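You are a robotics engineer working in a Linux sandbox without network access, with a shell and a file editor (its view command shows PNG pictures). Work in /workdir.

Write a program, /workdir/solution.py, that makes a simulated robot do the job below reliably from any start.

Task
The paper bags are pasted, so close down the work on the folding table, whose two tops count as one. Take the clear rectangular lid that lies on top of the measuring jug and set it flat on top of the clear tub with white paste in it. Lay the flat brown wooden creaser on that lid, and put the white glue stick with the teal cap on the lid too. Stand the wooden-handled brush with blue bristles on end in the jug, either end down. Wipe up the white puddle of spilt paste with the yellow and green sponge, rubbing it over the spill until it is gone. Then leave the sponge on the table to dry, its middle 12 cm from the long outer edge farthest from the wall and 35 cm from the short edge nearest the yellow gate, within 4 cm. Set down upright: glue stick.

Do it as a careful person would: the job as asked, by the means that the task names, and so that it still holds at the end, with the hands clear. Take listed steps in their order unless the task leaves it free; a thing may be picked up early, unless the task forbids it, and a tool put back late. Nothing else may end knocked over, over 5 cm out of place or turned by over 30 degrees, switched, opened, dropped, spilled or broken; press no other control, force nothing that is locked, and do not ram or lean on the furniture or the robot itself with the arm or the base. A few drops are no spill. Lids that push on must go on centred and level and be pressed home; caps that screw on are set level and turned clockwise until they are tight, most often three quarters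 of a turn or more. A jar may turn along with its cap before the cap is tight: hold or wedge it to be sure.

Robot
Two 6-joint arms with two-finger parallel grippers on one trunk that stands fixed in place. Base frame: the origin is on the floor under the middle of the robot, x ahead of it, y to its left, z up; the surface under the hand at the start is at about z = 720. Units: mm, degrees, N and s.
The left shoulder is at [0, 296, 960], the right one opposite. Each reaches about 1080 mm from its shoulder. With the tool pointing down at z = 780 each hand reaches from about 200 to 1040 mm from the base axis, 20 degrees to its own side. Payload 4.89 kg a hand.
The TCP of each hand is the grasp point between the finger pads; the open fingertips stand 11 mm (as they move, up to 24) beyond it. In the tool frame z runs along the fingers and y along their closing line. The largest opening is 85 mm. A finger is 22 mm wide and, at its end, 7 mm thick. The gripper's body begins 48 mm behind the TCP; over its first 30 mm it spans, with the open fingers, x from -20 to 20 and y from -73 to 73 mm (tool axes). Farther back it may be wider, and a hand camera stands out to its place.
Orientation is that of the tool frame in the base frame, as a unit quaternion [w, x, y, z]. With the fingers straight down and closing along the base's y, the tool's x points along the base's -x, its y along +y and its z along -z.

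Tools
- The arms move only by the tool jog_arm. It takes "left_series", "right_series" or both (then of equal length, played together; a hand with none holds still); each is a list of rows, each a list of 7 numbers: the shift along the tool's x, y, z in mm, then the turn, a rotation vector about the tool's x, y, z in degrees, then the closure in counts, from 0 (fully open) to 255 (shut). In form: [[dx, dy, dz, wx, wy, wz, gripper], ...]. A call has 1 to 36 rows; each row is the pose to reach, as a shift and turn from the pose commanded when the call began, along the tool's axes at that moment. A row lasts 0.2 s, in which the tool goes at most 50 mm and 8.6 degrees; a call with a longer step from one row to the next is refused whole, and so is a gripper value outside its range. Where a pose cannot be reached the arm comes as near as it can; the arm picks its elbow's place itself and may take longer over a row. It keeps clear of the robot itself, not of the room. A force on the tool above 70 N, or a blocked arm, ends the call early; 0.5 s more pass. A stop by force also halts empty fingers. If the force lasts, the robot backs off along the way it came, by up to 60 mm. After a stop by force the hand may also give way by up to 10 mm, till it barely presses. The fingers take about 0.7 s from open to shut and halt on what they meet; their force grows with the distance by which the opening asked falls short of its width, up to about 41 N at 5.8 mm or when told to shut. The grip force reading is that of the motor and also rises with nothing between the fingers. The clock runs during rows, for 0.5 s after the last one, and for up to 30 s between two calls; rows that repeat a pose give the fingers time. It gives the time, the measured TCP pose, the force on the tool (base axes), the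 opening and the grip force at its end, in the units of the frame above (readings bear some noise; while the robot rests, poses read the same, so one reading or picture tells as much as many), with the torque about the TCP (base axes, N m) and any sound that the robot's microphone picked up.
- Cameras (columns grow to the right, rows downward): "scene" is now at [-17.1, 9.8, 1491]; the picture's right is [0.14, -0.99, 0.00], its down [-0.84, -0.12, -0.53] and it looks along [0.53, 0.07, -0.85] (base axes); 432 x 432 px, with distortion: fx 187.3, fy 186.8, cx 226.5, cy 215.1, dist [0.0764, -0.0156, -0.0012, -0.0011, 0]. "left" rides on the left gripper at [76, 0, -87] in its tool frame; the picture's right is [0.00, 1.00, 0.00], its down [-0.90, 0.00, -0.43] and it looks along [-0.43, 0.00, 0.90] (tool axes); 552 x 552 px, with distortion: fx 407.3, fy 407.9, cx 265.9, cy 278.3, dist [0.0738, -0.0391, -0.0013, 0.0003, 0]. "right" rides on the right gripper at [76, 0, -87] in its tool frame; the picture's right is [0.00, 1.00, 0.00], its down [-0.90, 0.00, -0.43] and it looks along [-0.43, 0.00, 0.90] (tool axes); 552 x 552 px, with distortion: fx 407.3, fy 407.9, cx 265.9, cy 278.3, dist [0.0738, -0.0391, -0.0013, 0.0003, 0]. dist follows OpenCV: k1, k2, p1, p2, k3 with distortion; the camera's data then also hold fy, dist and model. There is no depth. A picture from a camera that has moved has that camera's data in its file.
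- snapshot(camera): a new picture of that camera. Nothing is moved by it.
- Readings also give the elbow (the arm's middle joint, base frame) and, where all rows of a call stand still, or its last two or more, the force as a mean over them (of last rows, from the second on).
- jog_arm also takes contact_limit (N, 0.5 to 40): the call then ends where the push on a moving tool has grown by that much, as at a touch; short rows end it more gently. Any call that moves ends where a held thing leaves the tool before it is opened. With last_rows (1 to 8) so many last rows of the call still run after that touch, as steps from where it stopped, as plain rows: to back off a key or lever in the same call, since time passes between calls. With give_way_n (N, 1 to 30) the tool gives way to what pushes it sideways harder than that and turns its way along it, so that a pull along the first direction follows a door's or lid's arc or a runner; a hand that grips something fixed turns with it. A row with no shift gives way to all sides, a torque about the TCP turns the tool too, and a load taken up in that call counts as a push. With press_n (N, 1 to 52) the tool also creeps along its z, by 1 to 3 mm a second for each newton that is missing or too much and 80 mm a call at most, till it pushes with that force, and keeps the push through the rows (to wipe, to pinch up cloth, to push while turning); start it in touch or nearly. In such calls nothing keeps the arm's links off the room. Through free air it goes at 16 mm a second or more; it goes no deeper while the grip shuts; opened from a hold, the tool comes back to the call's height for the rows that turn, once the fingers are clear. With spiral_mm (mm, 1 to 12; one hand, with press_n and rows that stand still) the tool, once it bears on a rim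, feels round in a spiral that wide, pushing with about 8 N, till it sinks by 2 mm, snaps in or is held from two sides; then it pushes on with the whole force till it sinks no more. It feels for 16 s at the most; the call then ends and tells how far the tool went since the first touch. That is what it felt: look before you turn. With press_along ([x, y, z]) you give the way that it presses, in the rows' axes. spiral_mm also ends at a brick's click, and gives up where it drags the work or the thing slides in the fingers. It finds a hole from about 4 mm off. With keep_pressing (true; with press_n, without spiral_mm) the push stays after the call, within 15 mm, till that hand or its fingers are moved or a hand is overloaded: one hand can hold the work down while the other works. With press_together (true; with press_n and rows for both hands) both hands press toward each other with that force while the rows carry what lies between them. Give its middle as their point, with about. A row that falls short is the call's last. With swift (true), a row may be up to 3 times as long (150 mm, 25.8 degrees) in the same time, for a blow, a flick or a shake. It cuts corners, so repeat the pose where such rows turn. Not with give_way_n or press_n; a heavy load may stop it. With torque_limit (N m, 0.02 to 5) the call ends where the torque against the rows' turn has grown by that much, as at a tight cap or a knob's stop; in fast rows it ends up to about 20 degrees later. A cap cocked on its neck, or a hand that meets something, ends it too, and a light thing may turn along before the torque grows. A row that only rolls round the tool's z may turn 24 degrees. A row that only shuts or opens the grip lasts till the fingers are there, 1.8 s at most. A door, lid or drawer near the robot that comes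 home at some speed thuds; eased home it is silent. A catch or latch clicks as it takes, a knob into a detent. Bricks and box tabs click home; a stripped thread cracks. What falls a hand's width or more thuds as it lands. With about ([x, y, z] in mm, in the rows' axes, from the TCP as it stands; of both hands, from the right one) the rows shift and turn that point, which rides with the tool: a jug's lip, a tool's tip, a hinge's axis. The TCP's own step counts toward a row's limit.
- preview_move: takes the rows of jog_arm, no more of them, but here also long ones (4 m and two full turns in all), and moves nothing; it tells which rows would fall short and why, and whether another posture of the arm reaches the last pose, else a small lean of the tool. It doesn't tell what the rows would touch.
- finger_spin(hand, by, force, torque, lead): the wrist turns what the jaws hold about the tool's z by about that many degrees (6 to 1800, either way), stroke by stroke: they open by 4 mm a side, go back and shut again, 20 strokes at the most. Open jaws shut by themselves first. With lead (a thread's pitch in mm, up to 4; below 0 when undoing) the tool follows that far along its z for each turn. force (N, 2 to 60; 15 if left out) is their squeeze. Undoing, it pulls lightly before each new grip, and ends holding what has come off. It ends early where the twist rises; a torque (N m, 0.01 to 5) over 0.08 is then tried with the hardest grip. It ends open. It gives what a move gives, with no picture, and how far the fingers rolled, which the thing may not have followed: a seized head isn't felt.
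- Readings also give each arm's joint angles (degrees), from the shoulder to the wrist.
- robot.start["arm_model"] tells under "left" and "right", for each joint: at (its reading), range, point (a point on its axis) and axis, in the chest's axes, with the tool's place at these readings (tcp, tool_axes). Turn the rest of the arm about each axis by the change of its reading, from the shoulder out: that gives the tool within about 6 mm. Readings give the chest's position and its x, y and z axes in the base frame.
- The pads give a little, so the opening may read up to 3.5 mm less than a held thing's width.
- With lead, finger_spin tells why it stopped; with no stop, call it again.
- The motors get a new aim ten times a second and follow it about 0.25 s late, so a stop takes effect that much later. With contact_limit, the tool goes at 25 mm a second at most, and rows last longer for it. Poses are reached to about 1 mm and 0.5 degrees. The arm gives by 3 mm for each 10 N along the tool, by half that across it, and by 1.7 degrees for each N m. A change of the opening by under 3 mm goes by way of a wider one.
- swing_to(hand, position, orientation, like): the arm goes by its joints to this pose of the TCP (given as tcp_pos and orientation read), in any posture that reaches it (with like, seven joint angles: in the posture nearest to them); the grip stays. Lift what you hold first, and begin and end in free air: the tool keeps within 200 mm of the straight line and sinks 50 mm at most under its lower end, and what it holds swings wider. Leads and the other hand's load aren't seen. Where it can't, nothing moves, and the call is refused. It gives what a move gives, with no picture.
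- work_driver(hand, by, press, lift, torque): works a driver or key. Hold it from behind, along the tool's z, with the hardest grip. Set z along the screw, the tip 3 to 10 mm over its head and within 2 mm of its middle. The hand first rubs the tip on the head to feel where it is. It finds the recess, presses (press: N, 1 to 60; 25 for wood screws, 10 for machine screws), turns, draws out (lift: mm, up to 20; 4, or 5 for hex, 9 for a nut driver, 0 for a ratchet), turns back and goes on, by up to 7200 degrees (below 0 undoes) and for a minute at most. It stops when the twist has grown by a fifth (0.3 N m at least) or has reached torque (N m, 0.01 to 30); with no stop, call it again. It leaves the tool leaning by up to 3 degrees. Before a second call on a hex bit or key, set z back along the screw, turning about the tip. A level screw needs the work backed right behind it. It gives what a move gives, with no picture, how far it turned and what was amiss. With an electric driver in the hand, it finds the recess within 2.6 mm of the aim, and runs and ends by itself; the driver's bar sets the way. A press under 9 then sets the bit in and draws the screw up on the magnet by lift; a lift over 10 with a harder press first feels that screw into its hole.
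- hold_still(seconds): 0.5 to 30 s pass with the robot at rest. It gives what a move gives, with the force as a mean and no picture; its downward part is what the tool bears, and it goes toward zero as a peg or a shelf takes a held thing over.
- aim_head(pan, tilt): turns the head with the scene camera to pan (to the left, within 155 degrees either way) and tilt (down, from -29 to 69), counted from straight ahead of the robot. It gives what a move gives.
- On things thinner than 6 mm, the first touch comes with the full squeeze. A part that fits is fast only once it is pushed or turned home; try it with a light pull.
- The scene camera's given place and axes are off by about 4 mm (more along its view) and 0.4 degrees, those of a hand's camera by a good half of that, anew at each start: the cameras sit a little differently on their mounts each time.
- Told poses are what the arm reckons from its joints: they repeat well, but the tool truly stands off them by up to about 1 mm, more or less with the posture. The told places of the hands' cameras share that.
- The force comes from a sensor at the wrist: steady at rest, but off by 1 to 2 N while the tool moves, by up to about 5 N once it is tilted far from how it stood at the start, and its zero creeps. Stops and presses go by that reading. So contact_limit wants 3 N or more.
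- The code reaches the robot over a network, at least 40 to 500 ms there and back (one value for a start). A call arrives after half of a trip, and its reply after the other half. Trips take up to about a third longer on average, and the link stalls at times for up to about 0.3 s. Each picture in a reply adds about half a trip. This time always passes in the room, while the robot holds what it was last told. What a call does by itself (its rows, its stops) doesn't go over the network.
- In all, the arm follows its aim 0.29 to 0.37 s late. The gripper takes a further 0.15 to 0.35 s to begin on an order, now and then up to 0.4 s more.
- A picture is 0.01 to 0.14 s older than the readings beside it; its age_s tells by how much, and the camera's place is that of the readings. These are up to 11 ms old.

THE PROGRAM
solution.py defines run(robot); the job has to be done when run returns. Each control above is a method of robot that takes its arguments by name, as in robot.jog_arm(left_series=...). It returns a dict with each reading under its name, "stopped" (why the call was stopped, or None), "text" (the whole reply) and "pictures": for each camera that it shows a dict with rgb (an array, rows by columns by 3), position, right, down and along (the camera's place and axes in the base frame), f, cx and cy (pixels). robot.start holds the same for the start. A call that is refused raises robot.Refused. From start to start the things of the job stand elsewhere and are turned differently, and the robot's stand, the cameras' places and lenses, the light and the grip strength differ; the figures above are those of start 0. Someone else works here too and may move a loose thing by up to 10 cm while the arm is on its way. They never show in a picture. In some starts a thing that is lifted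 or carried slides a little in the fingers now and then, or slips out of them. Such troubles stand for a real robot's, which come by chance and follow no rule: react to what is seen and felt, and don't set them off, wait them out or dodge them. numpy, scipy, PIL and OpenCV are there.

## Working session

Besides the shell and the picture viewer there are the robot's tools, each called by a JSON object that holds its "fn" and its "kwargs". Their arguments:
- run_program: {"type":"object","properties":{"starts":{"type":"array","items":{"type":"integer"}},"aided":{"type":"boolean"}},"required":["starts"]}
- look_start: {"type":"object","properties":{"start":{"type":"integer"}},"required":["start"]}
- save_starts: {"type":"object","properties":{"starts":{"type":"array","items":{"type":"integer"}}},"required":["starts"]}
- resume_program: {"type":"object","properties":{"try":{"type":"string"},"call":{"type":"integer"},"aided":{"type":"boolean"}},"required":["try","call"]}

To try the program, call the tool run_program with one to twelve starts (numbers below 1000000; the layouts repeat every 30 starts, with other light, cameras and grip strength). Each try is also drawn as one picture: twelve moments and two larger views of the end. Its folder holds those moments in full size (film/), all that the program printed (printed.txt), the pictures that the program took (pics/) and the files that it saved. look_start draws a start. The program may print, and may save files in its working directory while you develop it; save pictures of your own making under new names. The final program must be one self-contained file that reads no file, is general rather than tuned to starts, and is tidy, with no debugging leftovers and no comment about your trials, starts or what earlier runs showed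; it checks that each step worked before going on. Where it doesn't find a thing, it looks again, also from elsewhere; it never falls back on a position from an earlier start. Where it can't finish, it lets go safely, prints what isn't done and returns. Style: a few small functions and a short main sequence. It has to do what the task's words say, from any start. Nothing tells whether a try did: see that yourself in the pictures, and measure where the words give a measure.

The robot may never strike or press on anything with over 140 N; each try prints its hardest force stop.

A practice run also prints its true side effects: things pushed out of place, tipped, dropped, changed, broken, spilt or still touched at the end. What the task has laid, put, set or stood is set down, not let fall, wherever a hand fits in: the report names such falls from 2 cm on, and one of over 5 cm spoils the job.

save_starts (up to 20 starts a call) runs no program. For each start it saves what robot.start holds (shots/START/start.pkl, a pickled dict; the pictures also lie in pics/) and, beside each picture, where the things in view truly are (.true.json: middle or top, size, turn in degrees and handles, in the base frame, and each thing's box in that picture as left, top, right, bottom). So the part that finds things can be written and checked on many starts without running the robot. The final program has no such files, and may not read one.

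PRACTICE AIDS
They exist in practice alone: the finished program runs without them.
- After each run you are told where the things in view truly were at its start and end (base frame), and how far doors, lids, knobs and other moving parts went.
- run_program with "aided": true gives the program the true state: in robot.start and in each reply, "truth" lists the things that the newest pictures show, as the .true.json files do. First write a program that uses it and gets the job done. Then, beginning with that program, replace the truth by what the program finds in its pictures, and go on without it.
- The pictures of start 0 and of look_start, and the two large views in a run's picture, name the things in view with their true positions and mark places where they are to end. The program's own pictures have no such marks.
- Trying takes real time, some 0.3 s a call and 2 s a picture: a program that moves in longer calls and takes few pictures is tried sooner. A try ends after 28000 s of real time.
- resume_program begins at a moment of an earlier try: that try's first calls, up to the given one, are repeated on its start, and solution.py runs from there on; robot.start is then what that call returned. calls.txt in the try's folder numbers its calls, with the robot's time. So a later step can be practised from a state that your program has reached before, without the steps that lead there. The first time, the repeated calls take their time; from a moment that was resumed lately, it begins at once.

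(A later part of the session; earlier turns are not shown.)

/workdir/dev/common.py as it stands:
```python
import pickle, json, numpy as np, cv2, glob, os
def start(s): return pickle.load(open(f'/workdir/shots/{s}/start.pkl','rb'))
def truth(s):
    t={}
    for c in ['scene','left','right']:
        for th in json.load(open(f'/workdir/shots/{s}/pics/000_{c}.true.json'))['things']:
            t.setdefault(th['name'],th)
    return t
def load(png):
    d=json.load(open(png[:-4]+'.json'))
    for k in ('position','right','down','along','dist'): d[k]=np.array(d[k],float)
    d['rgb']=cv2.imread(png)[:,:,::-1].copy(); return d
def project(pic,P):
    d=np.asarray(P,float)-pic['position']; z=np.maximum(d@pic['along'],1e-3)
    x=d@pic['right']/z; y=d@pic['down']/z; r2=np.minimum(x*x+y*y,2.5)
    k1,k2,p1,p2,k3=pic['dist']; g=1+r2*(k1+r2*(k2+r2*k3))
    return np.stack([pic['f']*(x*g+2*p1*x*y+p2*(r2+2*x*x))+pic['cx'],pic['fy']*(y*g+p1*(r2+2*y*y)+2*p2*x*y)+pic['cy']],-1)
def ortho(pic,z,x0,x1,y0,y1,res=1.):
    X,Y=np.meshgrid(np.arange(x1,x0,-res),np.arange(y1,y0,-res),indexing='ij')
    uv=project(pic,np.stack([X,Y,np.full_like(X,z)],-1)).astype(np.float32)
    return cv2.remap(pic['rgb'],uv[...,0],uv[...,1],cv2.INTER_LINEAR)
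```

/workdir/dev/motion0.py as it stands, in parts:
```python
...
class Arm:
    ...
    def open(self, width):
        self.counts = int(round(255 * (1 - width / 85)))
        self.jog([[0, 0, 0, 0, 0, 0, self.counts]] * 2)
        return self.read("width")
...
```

{"fn": "run_program", "kwargs": {"starts": [0,1,2,3,4,5,6,7,8,9,10,11], "aided": true}}

```text
start 0: the program ran to its end; ended at 23 s after 15 calls; force stops 0; side effects: sponge was laid on the spill, not wiped over it; picture: runs/008_start0/film.png
truly, at the start (base frame, mm): tub lid middle [593.0, -364.0, 868.0], turned 67.0 degrees; paste tub middle [646.0, 68.0, 747.0], turned -173.0 degrees; wooden creaser middle [626.0, 226.0, 724.0], turned 30.0 degrees; glue stick middle [854.0, 260.0, 768.0], turned 28.0 degrees; paste brush middle [557.0, -116.0, 726.0], turned -148.0 degrees; measuring jug middle [599.0, -351.0, 792.0], turned 67.0 degrees; sponge middle [385.0, -2.0, 736.0]; folding table top [761.0, 150.0, 720.0], turned -90.0 degrees
truly, at the end (base frame, mm): paste tub middle [646.0, 68.0, 747.0], turned -173.0 degrees; wooden creaser middle [626.0, 226.0, 724.0], turned 30.0 degrees; glue stick middle [854.0, 260.0, 768.0], turned 28.0 degrees; paste brush middle [557.0, -116.0, 726.0], turned -148.0 degrees; measuring jug middle [599.0, -351.0, 792.0], turned 67.0 degrees; sponge middle [385.0, -2.0, 736.0]; folding table top [761.0, 150.0, 720.0], turned -90.0 degrees; half-made paper bag middle [931.0, 123.0, 724.0]; card bag former middle [980.0, 124.0, 721.0], turned -89.0 degrees
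  [3] left 9 rows -> [479.4, 400.5, 1180.4, 0.0, -9.8] [0.0, -0.3, 0.8] w 85.2 0.0  
  [4] right 4 rows -> [479.3, -330.2, 1179.6, -0.0, -10.1] [0.8, 0.5, 0.7] w 85.2 0.0  
  [7] left 7 rows -> [700.2, 300.0, 1148.7, -0.0, -0.5] [-0.2, 0.3, 0.3] w 85.2 0.0  
  [10] left 8 rows -> [479.9, 80.5, 1179.9, 0.1, -9.6] [-0.3, 0.5, 0.2] w 85.2 0.1  
  [13] left 10 rows -> [450.1, 448.9, 1099.1, 0.0, -0.1] [-0.1, -0.4, 0.3] w 85.2 0.1  
  [16] right 8 rows -> [650.4, -79.5, 1149.9, 0.0, 0.0] [0.3, 0.1, 0.4] w 85.2 0.0  
  [19] right 12 rows -> [613.9, -314.4, 1070.0, 66.9, -13.1] [0.5, -0.1, -0.1] w 85.2 0.2  
  [23] right 13 rows -> [699.9, 74.4, 973.1, 7.2, -13.0] [0.9, -0.5, 0.7] w 85.2 0.0

start 1: the program ran to its end; ended at 21 s after 15 calls; force stops 0; side effects: sponge was laid on the spill, not wiped over it; picture: runs/008_start1/film.png
truly, at the start (base frame, mm): tub lid middle [549.0, -307.0, 868.0], turned -95.0 degrees; paste tub middle [740.0, 144.0, 747.0], turned 83.0 degrees; wooden creaser middle [677.0, 383.0, 724.0], turned 93.0 degrees; glue stick middle [876.0, 407.0, 768.0], turned -14.0 degrees; paste brush middle [528.0, -64.0, 726.0], turned -142.0 degrees; measuring jug middle [548.0, -322.0, 792.0], turned -95.0 degrees; sponge middle [507.0, 139.0, 736.0]; folding table top [811.0, 200.0, 720.0], turned -90.0 degrees
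truly, at the end (base frame, mm): tub lid middle [549.0, -307.0, 868.0], turned -95.0 degrees; paste tub middle [740.0, 144.0, 747.0], turned 83.0 degrees; wooden creaser middle [677.0, 383.0, 724.0], turned 93.0 degrees; glue stick middle [876.0, 407.0, 768.0], turned -14.0 degrees; paste brush middle [528.0, -64.0, 726.0], turned -142.0 degrees; measuring jug middle [548.0, -322.0, 792.0], turned -95.0 degrees; sponge middle [507.0, 139.0, 736.0]; folding table top [811.0, 200.0, 720.0], turned -90.0 degrees; half-made paper bag middle [981.0, 173.0, 724.0]; card bag former middle [1030.0, 174.0, 721.0], turned -89.0 degrees
  [2] left 6 rows -> [479.6, 399.7, 1180.3, 0.0, -10.1] [0.5, 0.0, -0.3] w 85.1 0.0  
  [4] right 4 rows -> [479.5, -329.5, 1179.7, -0.0, -10.0] [0.6, 0.0, -0.3] w 85.1 0.1  
  [6] left 7 rows -> [700.6, 300.6, 1149.4, -0.0, -0.1] [0.0, 0.3, 0.3] w 85.1 0.2  
  [8] left 8 rows -> [479.6, 79.7, 1179.6, 0.1, -9.8] [0.3, 0.5, -0.1] w 85.1 0.2  
  [11] left 10 rows -> [450.0, 450.0, 1099.9, 0.1, 0.1] [0.4, -0.2, 0.0] w 85.1 0.0  
  [14] right 8 rows -> [649.3, -80.1, 1149.6, -0.0, -0.1] [0.1, -0.4, 0.0] w 85.1 0.1  
  [17] right 14 rows -> [554.1, -253.5, 1071.0, 85.0, -13.4] [-0.1, 0.2, 0.0] w 85.1 0.0  
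  [21] right 13 rows -> [738.4, 128.3, 978.9, 82.9, 7.2] [0.0, -0.2, 0.0] w 85.1 0.1

start 2: the program ran to its end; ended at 20 s after 15 calls; force stops 0; side effects: sponge was laid on the spill, not wiped over it; picture: runs/008_start2/film.png
truly, at the start (base frame, mm): tub lid middle [660.0, -298.0, 868.0], turned 8.0 degrees; paste tub middle [750.0, 9.0, 747.0], turned 88.0 degrees; wooden creaser middle [714.0, 167.0, 724.0], turned 129.0 degrees; glue stick middle [839.0, 253.0, 768.0], turned -165.0 degrees; paste brush middle [458.0, -41.0, 726.0], turned -94.0 degrees; measuring jug middle [674.0, -296.0, 792.0], turned 8.0 degrees; sponge middle [587.0, 64.0, 736.0]; folding table top [861.0, 150.0, 720.0], turned -90.0 degrees
truly, at the end (base frame, mm): tub lid middle [660.0, -298.0, 868.0], turned 8.0 degrees; paste tub middle [750.0, 9.0, 747.0], turned 88.0 degrees; wooden creaser middle [714.0, 167.0, 724.0], turned 129.0 degrees; glue stick middle [839.0, 253.0, 768.0], turned -165.0 degrees; paste brush middle [458.0, -41.0, 726.0], turned -94.0 degrees; measuring jug middle [674.0, -296.0, 792.0], turned 8.0 degrees; sponge middle [587.0, 64.0, 736.0]; folding table top [861.0, 150.0, 720.0], turned -90.0 degrees; half-made paper bag middle [1031.0, 123.0, 724.0]; card bag former middle [1080.0, 124.0, 721.0], turned -89.0 degrees
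  [2] left 8 rows -> [479.7, 400.2, 1179.7, 0.0, -9.9] [0.3, -0.3, 0.0] w 85.1 0.0  
  [4] right 4 rows -> [480.0, -330.3, 1180.2, 0.1, -9.8] [-0.6, 0.4, 0.0] w 85.1 0.2  
  [6] left 7 rows -> [699.8, 300.8, 1149.7, -0.0, -0.0] [0.1, -0.2, 0.1] w 85.1 0.1  
  [9] left 8 rows -> [479.8, 79.6, 1180.8, 0.1, -9.8] [-0.1, -0.5, -0.5] w 85.1 0.0  
  [12] left 10 rows -> [450.6, 449.8, 1099.0, 0.0, -0.2] [-0.3, -0.5, -0.5] w 85.1 0.1  
  [14] right 8 rows -> [650.7, -80.1, 1149.8, -0.1, -0.2] [-1.0, 0.1, 0.0] w 85.1 0.0  
  [16] right 9 rows -> [713.7, -291.4, 1071.1, 7.9, -13.0] [-0.1, 0.0, -0.6] w 85.1 0.0  
  [20] right 14 rows -> [750.4, 28.8, 978.7, 88.1, -2.9] [-0.3, -0.1, -0.3] w 85.1 0.0

start 3: the program ran to its end; ended at 21 s after 15 calls; force stops 0; side effects: sponge was laid on the spill, not wiped over it; picture: runs/008_start3/film.png
truly, at the start (base frame, mm): tub lid middle [672.0, -358.0, 868.0], turned -59.0 degrees; paste tub middle [880.0, -36.0, 747.0], turned -2.0 degrees; wooden creaser middle [563.0, 361.0, 724.0], turned 56.0 degrees; glue stick middle [717.0, 148.0, 768.0], turned -35.0 degrees; paste brush middle [516.0, -77.0, 726.0], turned 14.0 degrees; measuring jug middle [680.0, -371.0, 792.0], turned -59.0 degrees; sponge middle [623.0, 84.0, 736.0]; folding table top [861.0, 150.0, 720.0], turned -90.0 degrees
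truly, at the end (base frame, mm): paste tub middle [880.0, -36.0, 747.0], turned -2.0 degrees; wooden creaser middle [563.0, 361.0, 724.0], turned 56.0 degrees; glue stick middle [717.0, 148.0, 768.0], turned -35.0 degrees; paste brush middle [516.0, -77.0, 726.0], turned 14.0 degrees; measuring jug middle [680.0, -371.0, 792.0], turned -59.0 degrees; sponge middle [623.0, 84.0, 736.0]; folding table top [861.0, 150.0, 720.0], turned -90.0 degrees; half-made paper bag middle [1031.0, 123.0, 724.0]; card bag former middle [1080.0, 124.0, 721.0], turned -89.0 degrees; clear plastic wrapper middle [1037.0, -291.0, 720.0]; top paper sheet middle [1107.0, -254.0, 733.0], its own corners [[920.0, -121.0, 733.0], [909.0, -371.0, 733.0], [1294.0, -388.0, 733.0], [1305.0, -138.0, 733.0]], 100% lying open; paper sheet middle [1100.0, -280.0, 733.0], its own corners [[911.0, -149.0, 733.0], [903.0, -399.0, 733.0], [1289.0, -412.0, 733.0], [1297.0, -162.0, 733.0]], 100% lying open; paper stack middle [1100.0, -275.0, 726.0], turned -92.0 degrees
  [2] left 8 rows -> [479.5, 399.9, 1180.4, -0.1, -9.8] [-0.3, -0.3, 0.2] w 85.2 0.0  
  [4] right 5 rows -> [479.9, -330.2, 1180.1, 0.0, -9.9] [0.1, -0.7, -0.2] w 85.2 0.0  
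  [7] left 7 rows -> [699.9, 300.6, 1147.8, 0.1, -0.5] [0.3, -0.4, -0.3] w 85.2 0.2  
  [9] left 8 rows -> [479.7, 80.4, 1180.0, 0.1, -9.6] [0.5, 0.1, -0.8] w 85.2 0.0  
  [12] left 10 rows -> [450.9, 450.2, 1100.7, -0.1, 0.0] [0.3, -0.3, 0.1] w 85.2 0.0  
  [14] right 8 rows -> [649.7, -79.7, 1149.6, -0.0, -0.3] [0.0, 0.0, -0.2] w 85.2 0.0  
  [18] right 11 rows -> [700.5, -405.4, 1070.4, -59.2, -12.9] [0.0, 0.3, -0.3] w 85.2 0.1  
  [21] right 13 rows -> [861.8, -34.6, 976.6, -2.0, 6.8] [-0.3, 0.6, -0.6] w 85.2 0.0

start 4: the program ran to its end; ended at 24 s after 15 calls; force stops 0; side effects: sponge was laid on the spill, not wiped over it; picture: runs/008_start4/film.png
truly, at the start (base frame, mm): tub lid middle [666.0, -245.0, 868.0], turned -101.0 degrees; paste tub middle [738.0, 96.0, 747.0], turned -106.0 degrees; wooden creaser middle [619.0, 519.0, 724.0], turned -177.0 degrees; glue stick middle [775.0, 404.0, 768.0], turned 103.0 degrees; paste brush middle [442.0, -189.0, 726.0], turned 82.0 degrees; measuring jug middle [663.0, -259.0, 792.0], turned -101.0 degrees; sponge middle [582.0, 120.0, 736.0]; folding table top [811.0, 200.0, 720.0], turned -90.0 degrees
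truly, at the end (base frame, mm): tub lid middle [666.0, -245.0, 868.0], turned -101.0 degrees; paste tub middle [738.0, 96.0, 747.0], turned -106.0 degrees; wooden creaser middle [619.0, 519.0, 724.0], turned -177.0 degrees; glue stick middle [775.0, 404.0, 768.0], turned 103.0 degrees; paste brush middle [442.0, -189.0, 726.0], turned 82.0 degrees; measuring jug middle [663.0, -259.0, 792.0], turned -101.0 degrees; sponge middle [582.0, 120.0, 736.0]; folding table top [811.0, 200.0, 720.0], turned -90.0 degrees; half-made paper bag middle [981.0, 173.0, 724.0]; card bag former middle [1030.0, 174.0, 721.0], turned -89.0 degrees
  [2] left 4 rows -> [479.9, 400.3, 1180.4, -0.0, -10.0] [-0.8, -0.8, -0.5] w 85.0 0.1  
  [4] right 5 rows -> [479.4, -330.0, 1180.1, -0.1, -9.9] [-0.2, 0.4, 0.2] w 85.0 0.0  
  [7] left 7 rows -> [700.8, 300.1, 1149.1, -0.1, -0.1] [-0.6, -0.1, -1.0] w 85.0 0.1  
  [10] left 8 rows -> [479.9, 79.5, 1181.7, 0.0, -9.8] [-0.8, 0.0, 0.0] w 85.0 0.0  
  [13] left 10 rows -> [449.0, 450.1, 1100.0, -0.1, -0.2] [-0.1, -0.6, -0.2] w 85.0 0.1  
  [16] right 8 rows -> [649.6, -79.4, 1149.6, -0.1, -0.0] [-0.4, -0.4, 0.5] w 85.0 0.1  
  [20] right 14 rows -> [676.7, -192.1, 1070.5, 79.1, -13.0] [0.2, 0.0, 1.2] w 85.0 0.0  
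  [24] right 10 rows -> [733.3, 79.5, 977.3, 73.9, 6.5] [-0.3, -0.6, 0.5] w 85.0 0.0

start 5: the program ran to its end; ended at 21 s after 15 calls; force stops 0; side effects: sponge was laid on the spill, not wiped over it; picture: runs/008_start5/film.png
truly, at the start (base frame, mm): tub lid middle [624.0, -325.0, 868.0], turned -63.0 degrees; paste tub middle [680.0, -29.0, 747.0], turned -12.0 degrees; wooden creaser middle [624.0, 459.0, 724.0], turned -118.0 degrees; glue stick middle [765.0, 129.0, 768.0], turned 78.0 degrees; paste brush middle [502.0, -282.0, 726.0], turned 86.0 degrees; measuring jug middle [631.0, -338.0, 792.0], turned -63.0 degrees; sponge middle [674.0, 141.0, 736.0]; folding table top [811.0, 150.0, 720.0], turned -90.0 degrees
truly, at the end (base frame, mm): tub lid middle [624.0, -325.0, 868.0], turned -63.0 degrees; paste tub middle [680.0, -29.0, 747.0], turned -12.0 degrees; wooden creaser middle [624.0, 459.0, 724.0], turned -118.0 degrees; glue stick middle [765.0, 129.0, 768.0], turned 78.0 degrees; paste brush middle [502.0, -282.0, 726.0], turned 86.0 degrees; measuring jug middle [631.0, -338.0, 792.0], turned -63.0 degrees; sponge middle [674.0, 141.0, 736.0]; folding table top [811.0, 150.0, 720.0], turned -90.0 degrees; half-made paper bag middle [981.0, 123.0, 724.0]; card bag former middle [1030.0, 124.0, 721.0], turned -89.0 degrees; clear plastic wrapper middle [987.0, -291.0, 720.0]
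  [2] left 7 rows -> [479.6, 400.2, 1179.4, 0.1, -9.9] [0.6, -0.3, 1.0] w 85.2 0.1  
  [4] right 5 rows -> [479.9, -330.4, 1180.0, 0.1, -10.0] [0.1, 0.9, -0.7] w 85.2 0.0  
  [6] left 7 rows -> [700.2, 299.0, 1149.9, 0.1, -0.1] [0.1, 0.2, 0.4] w 85.2 0.0  
  [9] left 8 rows -> [478.8, 81.1, 1179.6, -0.2, -9.9] [-0.3, 0.5, 0.2] w 85.2 0.1  
  [12] left 10 rows -> [449.0, 449.9, 1098.9, -0.2, -0.3] [0.5, -0.5, 0.6] w 85.2 0.1  
  [14] right 8 rows -> [650.5, -79.6, 1148.6, 0.0, -0.2] [-0.3, 0.3, -0.4] w 85.2 0.1  
  [17] right 12 rows -> [649.1, -374.1, 1070.4, -63.1, -13.0] [-0.1, 0.4, -0.1] w 85.2 0.0  
  [20] right 11 rows -> [732.1, -40.3, 970.2, -12.0, -12.9] [0.0, 0.6, -0.7] w 85.2 0.1

start 6: the program ran to its end; ended at 21 s after 15 calls; force stops 0; side effects: sponge was laid on the spill, not wiped over it; picture: runs/008_start6/film.png
truly, at the start (base frame, mm): tub lid middle [673.0, -374.0, 868.0], turned 150.0 degrees; paste tub middle [706.0, -125.0, 747.0], turned 101.0 degrees; wooden creaser middle [620.0, 100.0, 724.0], turned -88.0 degrees; glue stick middle [771.0, 328.0, 768.0], turned -31.0 degrees; paste brush middle [521.0, -106.0, 726.0], turned 47.0 degrees; measuring jug middle [660.0, -367.0, 792.0], turned 150.0 degrees; sponge middle [490.0, 99.0, 736.0]; folding table top [861.0, 150.0, 720.0], turned -90.0 degrees
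truly, at the end (base frame, mm): tub lid middle [673.0, -374.0, 868.0], turned 150.0 degrees; paste tub middle [706.0, -125.0, 747.0], turned 101.0 degrees; wooden creaser middle [620.0, 100.0, 724.0], turned -88.0 degrees; glue stick middle [771.0, 328.0, 768.0], turned -31.0 degrees; paste brush middle [521.0, -106.0, 726.0], turned 47.0 degrees; measuring jug middle [660.0, -367.0, 792.0], turned 150.0 degrees; sponge middle [490.0, 99.0, 736.0]; folding table top [861.0, 150.0, 720.0], turned -90.0 degrees
  [2] left 6 rows -> [479.1, 400.3, 1179.8, -0.1, -9.9] [0.6, -0.1, 0.2] w 85.2 0.0  
  [4] right 5 rows -> [479.9, -330.8, 1180.2, 0.0, -10.0] [0.8, 0.1, -0.2] w 85.2 0.0  
  [6] left 7 rows -> [700.9, 300.4, 1149.8, -0.1, -0.3] [-0.2, 0.7, 0.1] w 85.2 0.0  
  [8] left 8 rows -> [480.2, 79.2, 1179.5, 0.3, -9.6] [1.1, 0.3, 0.2] w 85.2 0.1  
  [11] left 10 rows -> [450.7, 450.0, 1099.5, 0.0, -0.2] [0.2, 0.4, 0.0] w 85.2 0.0  
  [14] right 8 rows -> [649.9, -79.3, 1149.6, -0.0, -0.2] [-0.5, 0.0, -0.5] w 85.2 0.1  
  [16] right 11 rows -> [720.3, -402.1, 1071.5, -29.9, -12.8] [0.1, -0.7, -0.1] w 85.2 0.0  
  [21] right 20 rows -> [696.5, -70.7, 972.1, 100.9, -13.0] [0.6, 1.1, -0.4] w 85.2 0.1

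start 7: the program ran to its end; ended at 21 s after 15 calls; force stops 0; side effects: sponge was laid on the spill, not wiped over it; picture: runs/008_start7/film.png
truly, at the start (base frame, mm): tub lid middle [663.0, -87.0, 868.0], turned -79.0 degrees; paste tub middle [757.0, 134.0, 747.0], turned -64.0 degrees; wooden creaser middle [736.0, 316.0, 724.0], turned -59.0 degrees; glue stick middle [832.0, 308.0, 768.0], turned -177.0 degrees; paste brush middle [500.0, -67.0, 726.0], turned -73.0 degrees; measuring jug middle [666.0, -101.0, 792.0], turned -79.0 degrees; sponge middle [592.0, 136.0, 736.0]; folding table top [811.0, 200.0, 720.0], turned -90.0 degrees
truly, at the end (base frame, mm): tub lid middle [663.0, -87.0, 868.0], turned -79.0 degrees; paste tub middle [757.0, 134.0, 747.0], turned -64.0 degrees; wooden creaser middle [736.0, 316.0, 724.0], turned -59.0 degrees; glue stick middle [832.0, 308.0, 768.0], turned -177.0 degrees; paste brush middle [500.0, -67.0, 726.0], turned -73.0 degrees; measuring jug middle [666.0, -101.0, 792.0], turned -79.0 degrees; sponge middle [592.0, 136.0, 736.0]; folding table top [811.0, 200.0, 720.0], turned -90.0 degrees; half-made paper bag middle [981.0, 173.0, 724.0]; card bag former middle [1030.0, 174.0, 721.0], turned -89.0 degrees
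  [1] left 3 rows -> [479.7, 400.5, 1179.9, 0.0, -10.0] [0.0, -0.4, -0.2] w 85.1 0.0  
  [3] right 6 rows -> [479.5, -329.9, 1180.1, -0.0, -9.9] [0.0, 0.1, 0.0] w 85.1 0.1  
  [6] left 7 rows -> [700.5, 299.7, 1149.4, -0.0, -0.1] [-0.4, 0.2, -0.1] w 85.1 0.0  
  [8] left 8 rows -> [479.7, 81.0, 1180.2, 0.1, -9.9] [-0.2, 0.2, 0.1] w 85.1 0.1  
  [11] left 10 rows -> [450.9, 449.3, 1099.5, 0.0, 0.0] [-0.1, -0.7, 0.0] w 85.1 0.1  
  [13] right 8 rows -> [650.0, -80.6, 1148.6, -0.1, -0.1] [-0.6, 0.2, -0.4] w 85.1 0.1  
  [17] right 16 rows -> [652.5, -32.8, 1070.6, 101.0, -12.8] [0.0, -0.4, 0.1] w 85.1 0.2  
  [21] right 13 rows -> [742.8, 125.6, 978.9, 29.7, 7.3] [0.0, -0.3, 0.1] w 85.1 0.0

start 8: the program ran to its end; ended at 22 s after 15 calls; force stops 0; side effects: sponge was laid on the spill, not wiped over it; picture: runs/008_start8/film.png
truly, at the start (base frame, mm): tub lid middle [708.0, -108.0, 868.0], turned -77.0 degrees; paste tub middle [778.0, 146.0, 747.0], turned 144.0 degrees; wooden creaser middle [719.0, 357.0, 724.0], turned 176.0 degrees; glue stick middle [862.0, 342.0, 768.0], turned -27.0 degrees; paste brush middle [529.0, -140.0, 726.0], turned -51.0 degrees; measuring jug middle [711.0, -122.0, 792.0], turned -77.0 degrees; sponge middle [559.0, 65.0, 736.0]; folding table top [861.0, 200.0, 720.0], turned -90.0 degrees
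truly, at the end (base frame, mm): tub lid middle [708.0, -108.0, 868.0], turned -77.0 degrees; paste tub middle [778.0, 146.0, 747.0], turned 144.0 degrees; wooden creaser middle [719.0, 357.0, 724.0], turned 176.0 degrees; glue stick middle [862.0, 342.0, 768.0], turned -27.0 degrees; paste brush middle [529.0, -140.0, 726.0], turned -51.0 degrees; measuring jug middle [711.0, -122.0, 792.0], turned -77.0 degrees; sponge middle [559.0, 65.0, 736.0]; folding table top [861.0, 200.0, 720.0], turned -90.0 degrees; half-made paper bag middle [1031.0, 173.0, 724.0]; card bag former middle [1080.0, 174.0, 721.0], turned -89.0 degrees
  [2] left 4 rows -> [479.5, 400.5, 1180.1, -0.0, -10.0] [-0.5, -1.3, -0.8] w 85.1 0.2  
  [4] right 6 rows -> [480.1, -329.9, 1179.9, -0.0, -10.0] [1.6, -0.2, -0.4] w 85.1 0.0  
  [6] left 7 rows -> [700.1, 299.9, 1150.1, -0.1, -0.2] [-0.4, 0.0, 0.0] w 85.1 0.1  
  [9] left 8 rows -> [480.3, 80.1, 1180.0, -0.0, -9.6] [-0.4, -0.7, -0.1] w 85.1 0.1  
  [12] left 10 rows -> [448.5, 449.3, 1097.8, -0.1, 0.1] [-0.2, -0.2, -0.8] w 85.1 0.0  
  [14] right 8 rows -> [649.5, -79.9, 1149.9, 0.0, 0.0] [0.8, -0.3, 0.5] w 85.1 0.0  
  [18] right 16 rows -> [696.5, -55.3, 1070.8, 103.0, -12.9] [1.7, 0.0, 0.3] w 85.1 0.0  
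  [22] right 13 rows -> [763.4, 138.2, 978.5, 29.9, 7.2] [1.0, -0.4, 0.3] w 85.1 0.1

start 9: the program ran to its end; ended at 23 s after 15 calls; force stops 0; side effects: sponge was laid on the spill, not wiped over it; picture: runs/008_start9/film.png
truly, at the start (base frame, mm): tub lid middle [610.0, -305.0, 868.0], turned 102.0 degrees; paste tub middle [623.0, -9.0, 747.0], turned 46.0 degrees; wooden creaser middle [610.0, 227.0, 724.0], turned -124.0 degrees; glue stick middle [805.0, 292.0, 768.0], turned 79.0 degrees; paste brush middle [443.0, -344.0, 726.0], turned 78.0 degrees; measuring jug middle [607.0, -291.0, 792.0], turned 102.0 degrees; sponge middle [451.0, -150.0, 736.0]; folding table top [761.0, 100.0, 720.0], turned -90.0 degrees
truly, at the end (base frame, mm): tub lid middle [610.0, -305.0, 868.0], turned 102.0 degrees; paste tub middle [623.0, -9.0, 747.0], turned 46.0 degrees; wooden creaser middle [610.0, 227.0, 724.0], turned -124.0 degrees; glue stick middle [805.0, 292.0, 768.0], turned 79.0 degrees; paste brush middle [443.0, -344.0, 726.0], turned 78.0 degrees; measuring jug middle [607.0, -291.0, 792.0], turned 102.0 degrees; sponge middle [451.0, -150.0, 736.0]; folding table top [761.0, 100.0, 720.0], turned -90.0 degrees; half-made paper bag middle [931.0, 73.0, 724.0]; card bag former middle [980.0, 74.0, 721.0], turned -89.0 degrees
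  [2] left 8 rows -> [479.9, 400.3, 1180.8, -0.1, -10.0] [0.9, -0.3, 0.3] w 85.1 0.1  
  [4] right 3 rows -> [479.8, -330.2, 1180.2, 0.1, -9.8] [0.1, 0.2, 0.3] w 85.1 0.2  
  [6] left 7 rows -> [700.3, 300.3, 1149.2, 0.0, 0.0] [-0.1, 0.5, 0.1] w 85.1 0.1  
  [9] left 8 rows -> [479.4, 80.1, 1180.6, 0.1, -10.0] [1.0, 0.2, 0.1] w 85.1 0.0  
  [12] left 10 rows -> [450.8, 449.7, 1101.4, -0.0, -0.2] [0.6, 0.0, -0.2] w 85.1 0.0  
  [14] right 8 rows -> [649.8, -80.0, 1148.1, 0.0, -0.3] [-0.2, -1.0, 0.6] w 85.1 0.1  
  [18] right 13 rows -> [621.9, -358.7, 1069.7, -78.3, -13.2] [0.6, -0.3, 0.1] w 85.1 0.0  
  [23] right 19 rows -> [659.2, 31.0, 971.4, 46.0, -13.3] [0.8, 0.8, 0.5] w 85.1 0.1

start 10: the program ran to its end; ended at 25 s after 15 calls; force stops 0; side effects: sponge was laid on the spill, not wiped over it; picture: runs/008_start10/film.png
truly, at the start (base frame, mm): tub lid middle [583.0, -321.0, 868.0], turned -75.0 degrees; paste tub middle [688.0, 37.0, 747.0], turned 57.0 degrees; wooden creaser middle [588.0, 380.0, 724.0], turned 163.0 degrees; glue stick middle [767.0, 296.0, 768.0], turned -60.0 degrees; paste brush middle [388.0, -330.0, 726.0], turned -61.0 degrees; measuring jug middle [587.0, -335.0, 792.0], turned -75.0 degrees; sponge middle [450.0, -24.0, 736.0]; folding table top [761.0, 100.0, 720.0], turned -90.0 degrees
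truly, at the end (base frame, mm): paste tub middle [688.0, 37.0, 747.0], turned 57.0 degrees; wooden creaser middle [588.0, 380.0, 724.0], turned 163.0 degrees; glue stick middle [767.0, 296.0, 768.0], turned -60.0 degrees; paste brush middle [388.0, -330.0, 726.0], turned -61.0 degrees; measuring jug middle [587.0, -335.0, 792.0], turned -75.0 degrees; sponge middle [450.0, -24.0, 736.0]; folding table top [761.0, 100.0, 720.0], turned -90.0 degrees; half-made paper bag middle [931.0, 73.0, 724.0]; card bag former middle [980.0, 74.0, 721.0], turned -89.0 degrees
  [2] left 8 rows -> [479.6, 400.2, 1179.8, 0.0, -9.9] [-0.1, -0.4, 0.1] w 85.2 0.0  
  [4] right 3 rows -> [480.0, -329.5, 1180.2, -0.1, -10.2] [0.4, 0.0, 0.1] w 85.2 0.1  
  [6] left 7 rows -> [700.6, 299.8, 1149.4, 0.0, -0.2] [0.0, 0.4, 1.1] w 85.2 0.0  
  [9] left 8 rows -> [479.1, 80.7, 1179.8, 0.2, -9.9] [0.3, 0.0, 0.9] w 85.2 0.1  
  [12] left 10 rows -> [451.4, 449.2, 1099.3, -0.3, 0.0] [0.2, -0.6, 0.6] w 85.2 0.1  
  [15] right 8 rows -> [650.2, -81.1, 1151.1, -0.1, 0.2] [-0.5, 0.4, -0.1] w 85.2 0.0  
  [20] right 13 rows -> [598.0, -373.1, 1070.8, -74.9, -13.0] [-0.1, 0.0, 0.0] w 85.2 0.0  
  [25] right 20 rows -> [698.7, 53.1, 977.7, 56.9, -2.9] [0.0, -0.2, 0.0] w 85.2 0.2

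start 11: the program ran to its end; ended at 20 s after 15 calls; force stops 0; side effects: sponge was laid on the spill, not wiped over it; picture: runs/008_start11/film.png
truly, at the start (base frame, mm): tub lid middle [581.0, -322.0, 868.0], turned -122.0 degrees; paste tub middle [721.0, 52.0, 747.0], turned -89.0 degrees; wooden creaser middle [580.0, 259.0, 724.0], turned -131.0 degrees; glue stick middle [684.0, 211.0, 768.0], turned -155.0 degrees; paste brush middle [542.0, -37.0, 726.0], turned 43.0 degrees; measuring jug middle [573.0, -335.0, 792.0], turned -122.0 degrees; sponge middle [367.0, -23.0, 736.0]; folding table top [761.0, 100.0, 720.0], turned -90.0 degrees
truly, at the end (base frame, mm): paste tub middle [721.0, 52.0, 747.0], turned -89.0 degrees; wooden creaser middle [580.0, 259.0, 724.0], turned -131.0 degrees; glue stick middle [684.0, 211.0, 768.0], turned -155.0 degrees; paste brush middle [542.0, -37.0, 726.0], turned 43.0 degrees; measuring jug middle [573.0, -335.0, 792.0], turned -122.0 degrees; sponge middle [367.0, -23.0, 736.0]; folding table top [761.0, 100.0, 720.0], turned -90.0 degrees; half-made paper bag middle [931.0, 73.0, 724.0]; card bag former middle [980.0, 74.0, 721.0], turned -89.0 degrees; single paper bag middle [750.0, 424.0, 721.0]
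  [2] left 6 rows -> [479.7, 400.3, 1179.9, -0.2, -9.8] [-0.1, 0.3, -0.3] w 85.1 0.0  
  [4] right 4 rows -> [479.9, -329.9, 1179.7, 0.0, -9.9] [0.2, 0.1, -0.7] w 85.1 0.1  
  [6] left 7 rows -> [699.9, 300.9, 1149.3, 0.2, -0.2] [-0.7, 0.3, -0.1] w 85.1 0.0  
  [8] left 8 rows -> [480.1, 80.4, 1180.0, -0.1, -9.9] [-0.3, 0.1, 0.1] w 85.1 0.1  
  [11] left 10 rows -> [449.2, 450.3, 1100.1, -0.2, 0.1] [-0.2, 0.1, 0.2] w 85.1 0.0  
  [13] right 8 rows -> [650.3, -79.9, 1150.8, -0.0, -0.0] [-0.4, -0.4, -0.2] w 85.1 0.0  
  [16] right 11 rows -> [609.4, -275.7, 1070.5, 57.9, -12.9] [0.6, 0.1, -0.1] w 85.1 0.0  
  [20] right 12 rows -> [720.8, 71.2, 977.2, 91.1, -2.9] [0.0, -0.3, -0.2] w 85.1 0.0
```

```bash
cd /workdir; ls runs; ls runs/*_start11; cat runs/*_start3/printed.txt
```

```text
003_start0
004_start0
005_start0
006_start0
007_start0
008_start0
008_start1
008_start10
008_start11
008_start2
008_start3
008_start4
008_start5
008_start6
008_start7
008_start8
008_start9
calls.txt
film
film.png
log.pkl
pics
printed.txt
solution.py
  [2] left 8 rows -> [479.5, 399.9, 1180.4, -0.1, -9.8] [-0.3, -0.3, 0.2] w 85.2 0.0  
  [4] right 5 rows -> [479.9, -330.2, 1180.1, 0.0, -9.9] [0.1, -0.7, -0.2] w 85.2 0.0  
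  [7] left 7 rows -> [699.9, 300.6, 1147.8, 0.1, -0.5] [0.3, -0.4, -0.3] w 85.2 0.2  
  [9] left 8 rows -> [479.7, 80.4, 1180.0, 0.1, -9.6] [0.5, 0.1, -0.8] w 85.2 0.0  
  [12] left 10 rows -> [450.9, 450.2, 1100.7, -0.1, 0.0] [0.3, -0.3, 0.1] w 85.2 0.0  
  [14] right 8 rows -> [649.7, -79.7, 1149.6, -0.0, -0.3] [0.0, 0.0, -0.2] w 85.2 0.0  
  [18] right 11 rows -> [700.5, -405.4, 1070.4, -59.2, -12.9] [0.0, 0.3, -0.3] w 85.2 0.1  
  [21] right 13 rows -> [861.8, -34.6, 976.6, -2.0, 6.8] [-0.3, 0.6, -0.6] w 85.2 0.0  
```

```bash
cd /workdir/dev; cat >> common.py <<'E'
def log(run): return pickle.load(open(f'/workdir/runs/{run}/log.pkl','rb'))
E
python3 -c "
from common import *
out=[]
for s in (3,4,7,11):
    L=log(f'008_start{s}')
    best=None
    for e in L[:5]:
        p=e['pic']; X,Y=np.meshgrid(np.arange(1350,250,-1.5),np.arange(850,-600,-1.5),indexing='ij')
        uv=project(p,np.stack([X,Y,np.full_like(X,720)],-1)).astype(np.float32)
        im=cv2.remap(p['rgb'],uv[...,0],uv[...,1],cv2.INTER_LINEAR)
        u,v=uv[...,0],uv[...,1]
        w=np.hypot(u-276,v-230); w[(u<0)|(u>551)|(v<0)|(v>551)|((v>335)&(abs(u-266)>125))]=1e9
        if best is None: best=(im,w)
        else:
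            m=w<best[1]; best[0][m]=im[m]; best[1][m]=w[m]
    best[0][best[1]>1e8]=0
    out.append(best[0])
cv2.imwrite('a.png',np.vstack([np.hstack(out[:2]),np.hstack(out[2:])])[:,:,::-1])
"
```

```text
(no output)
```

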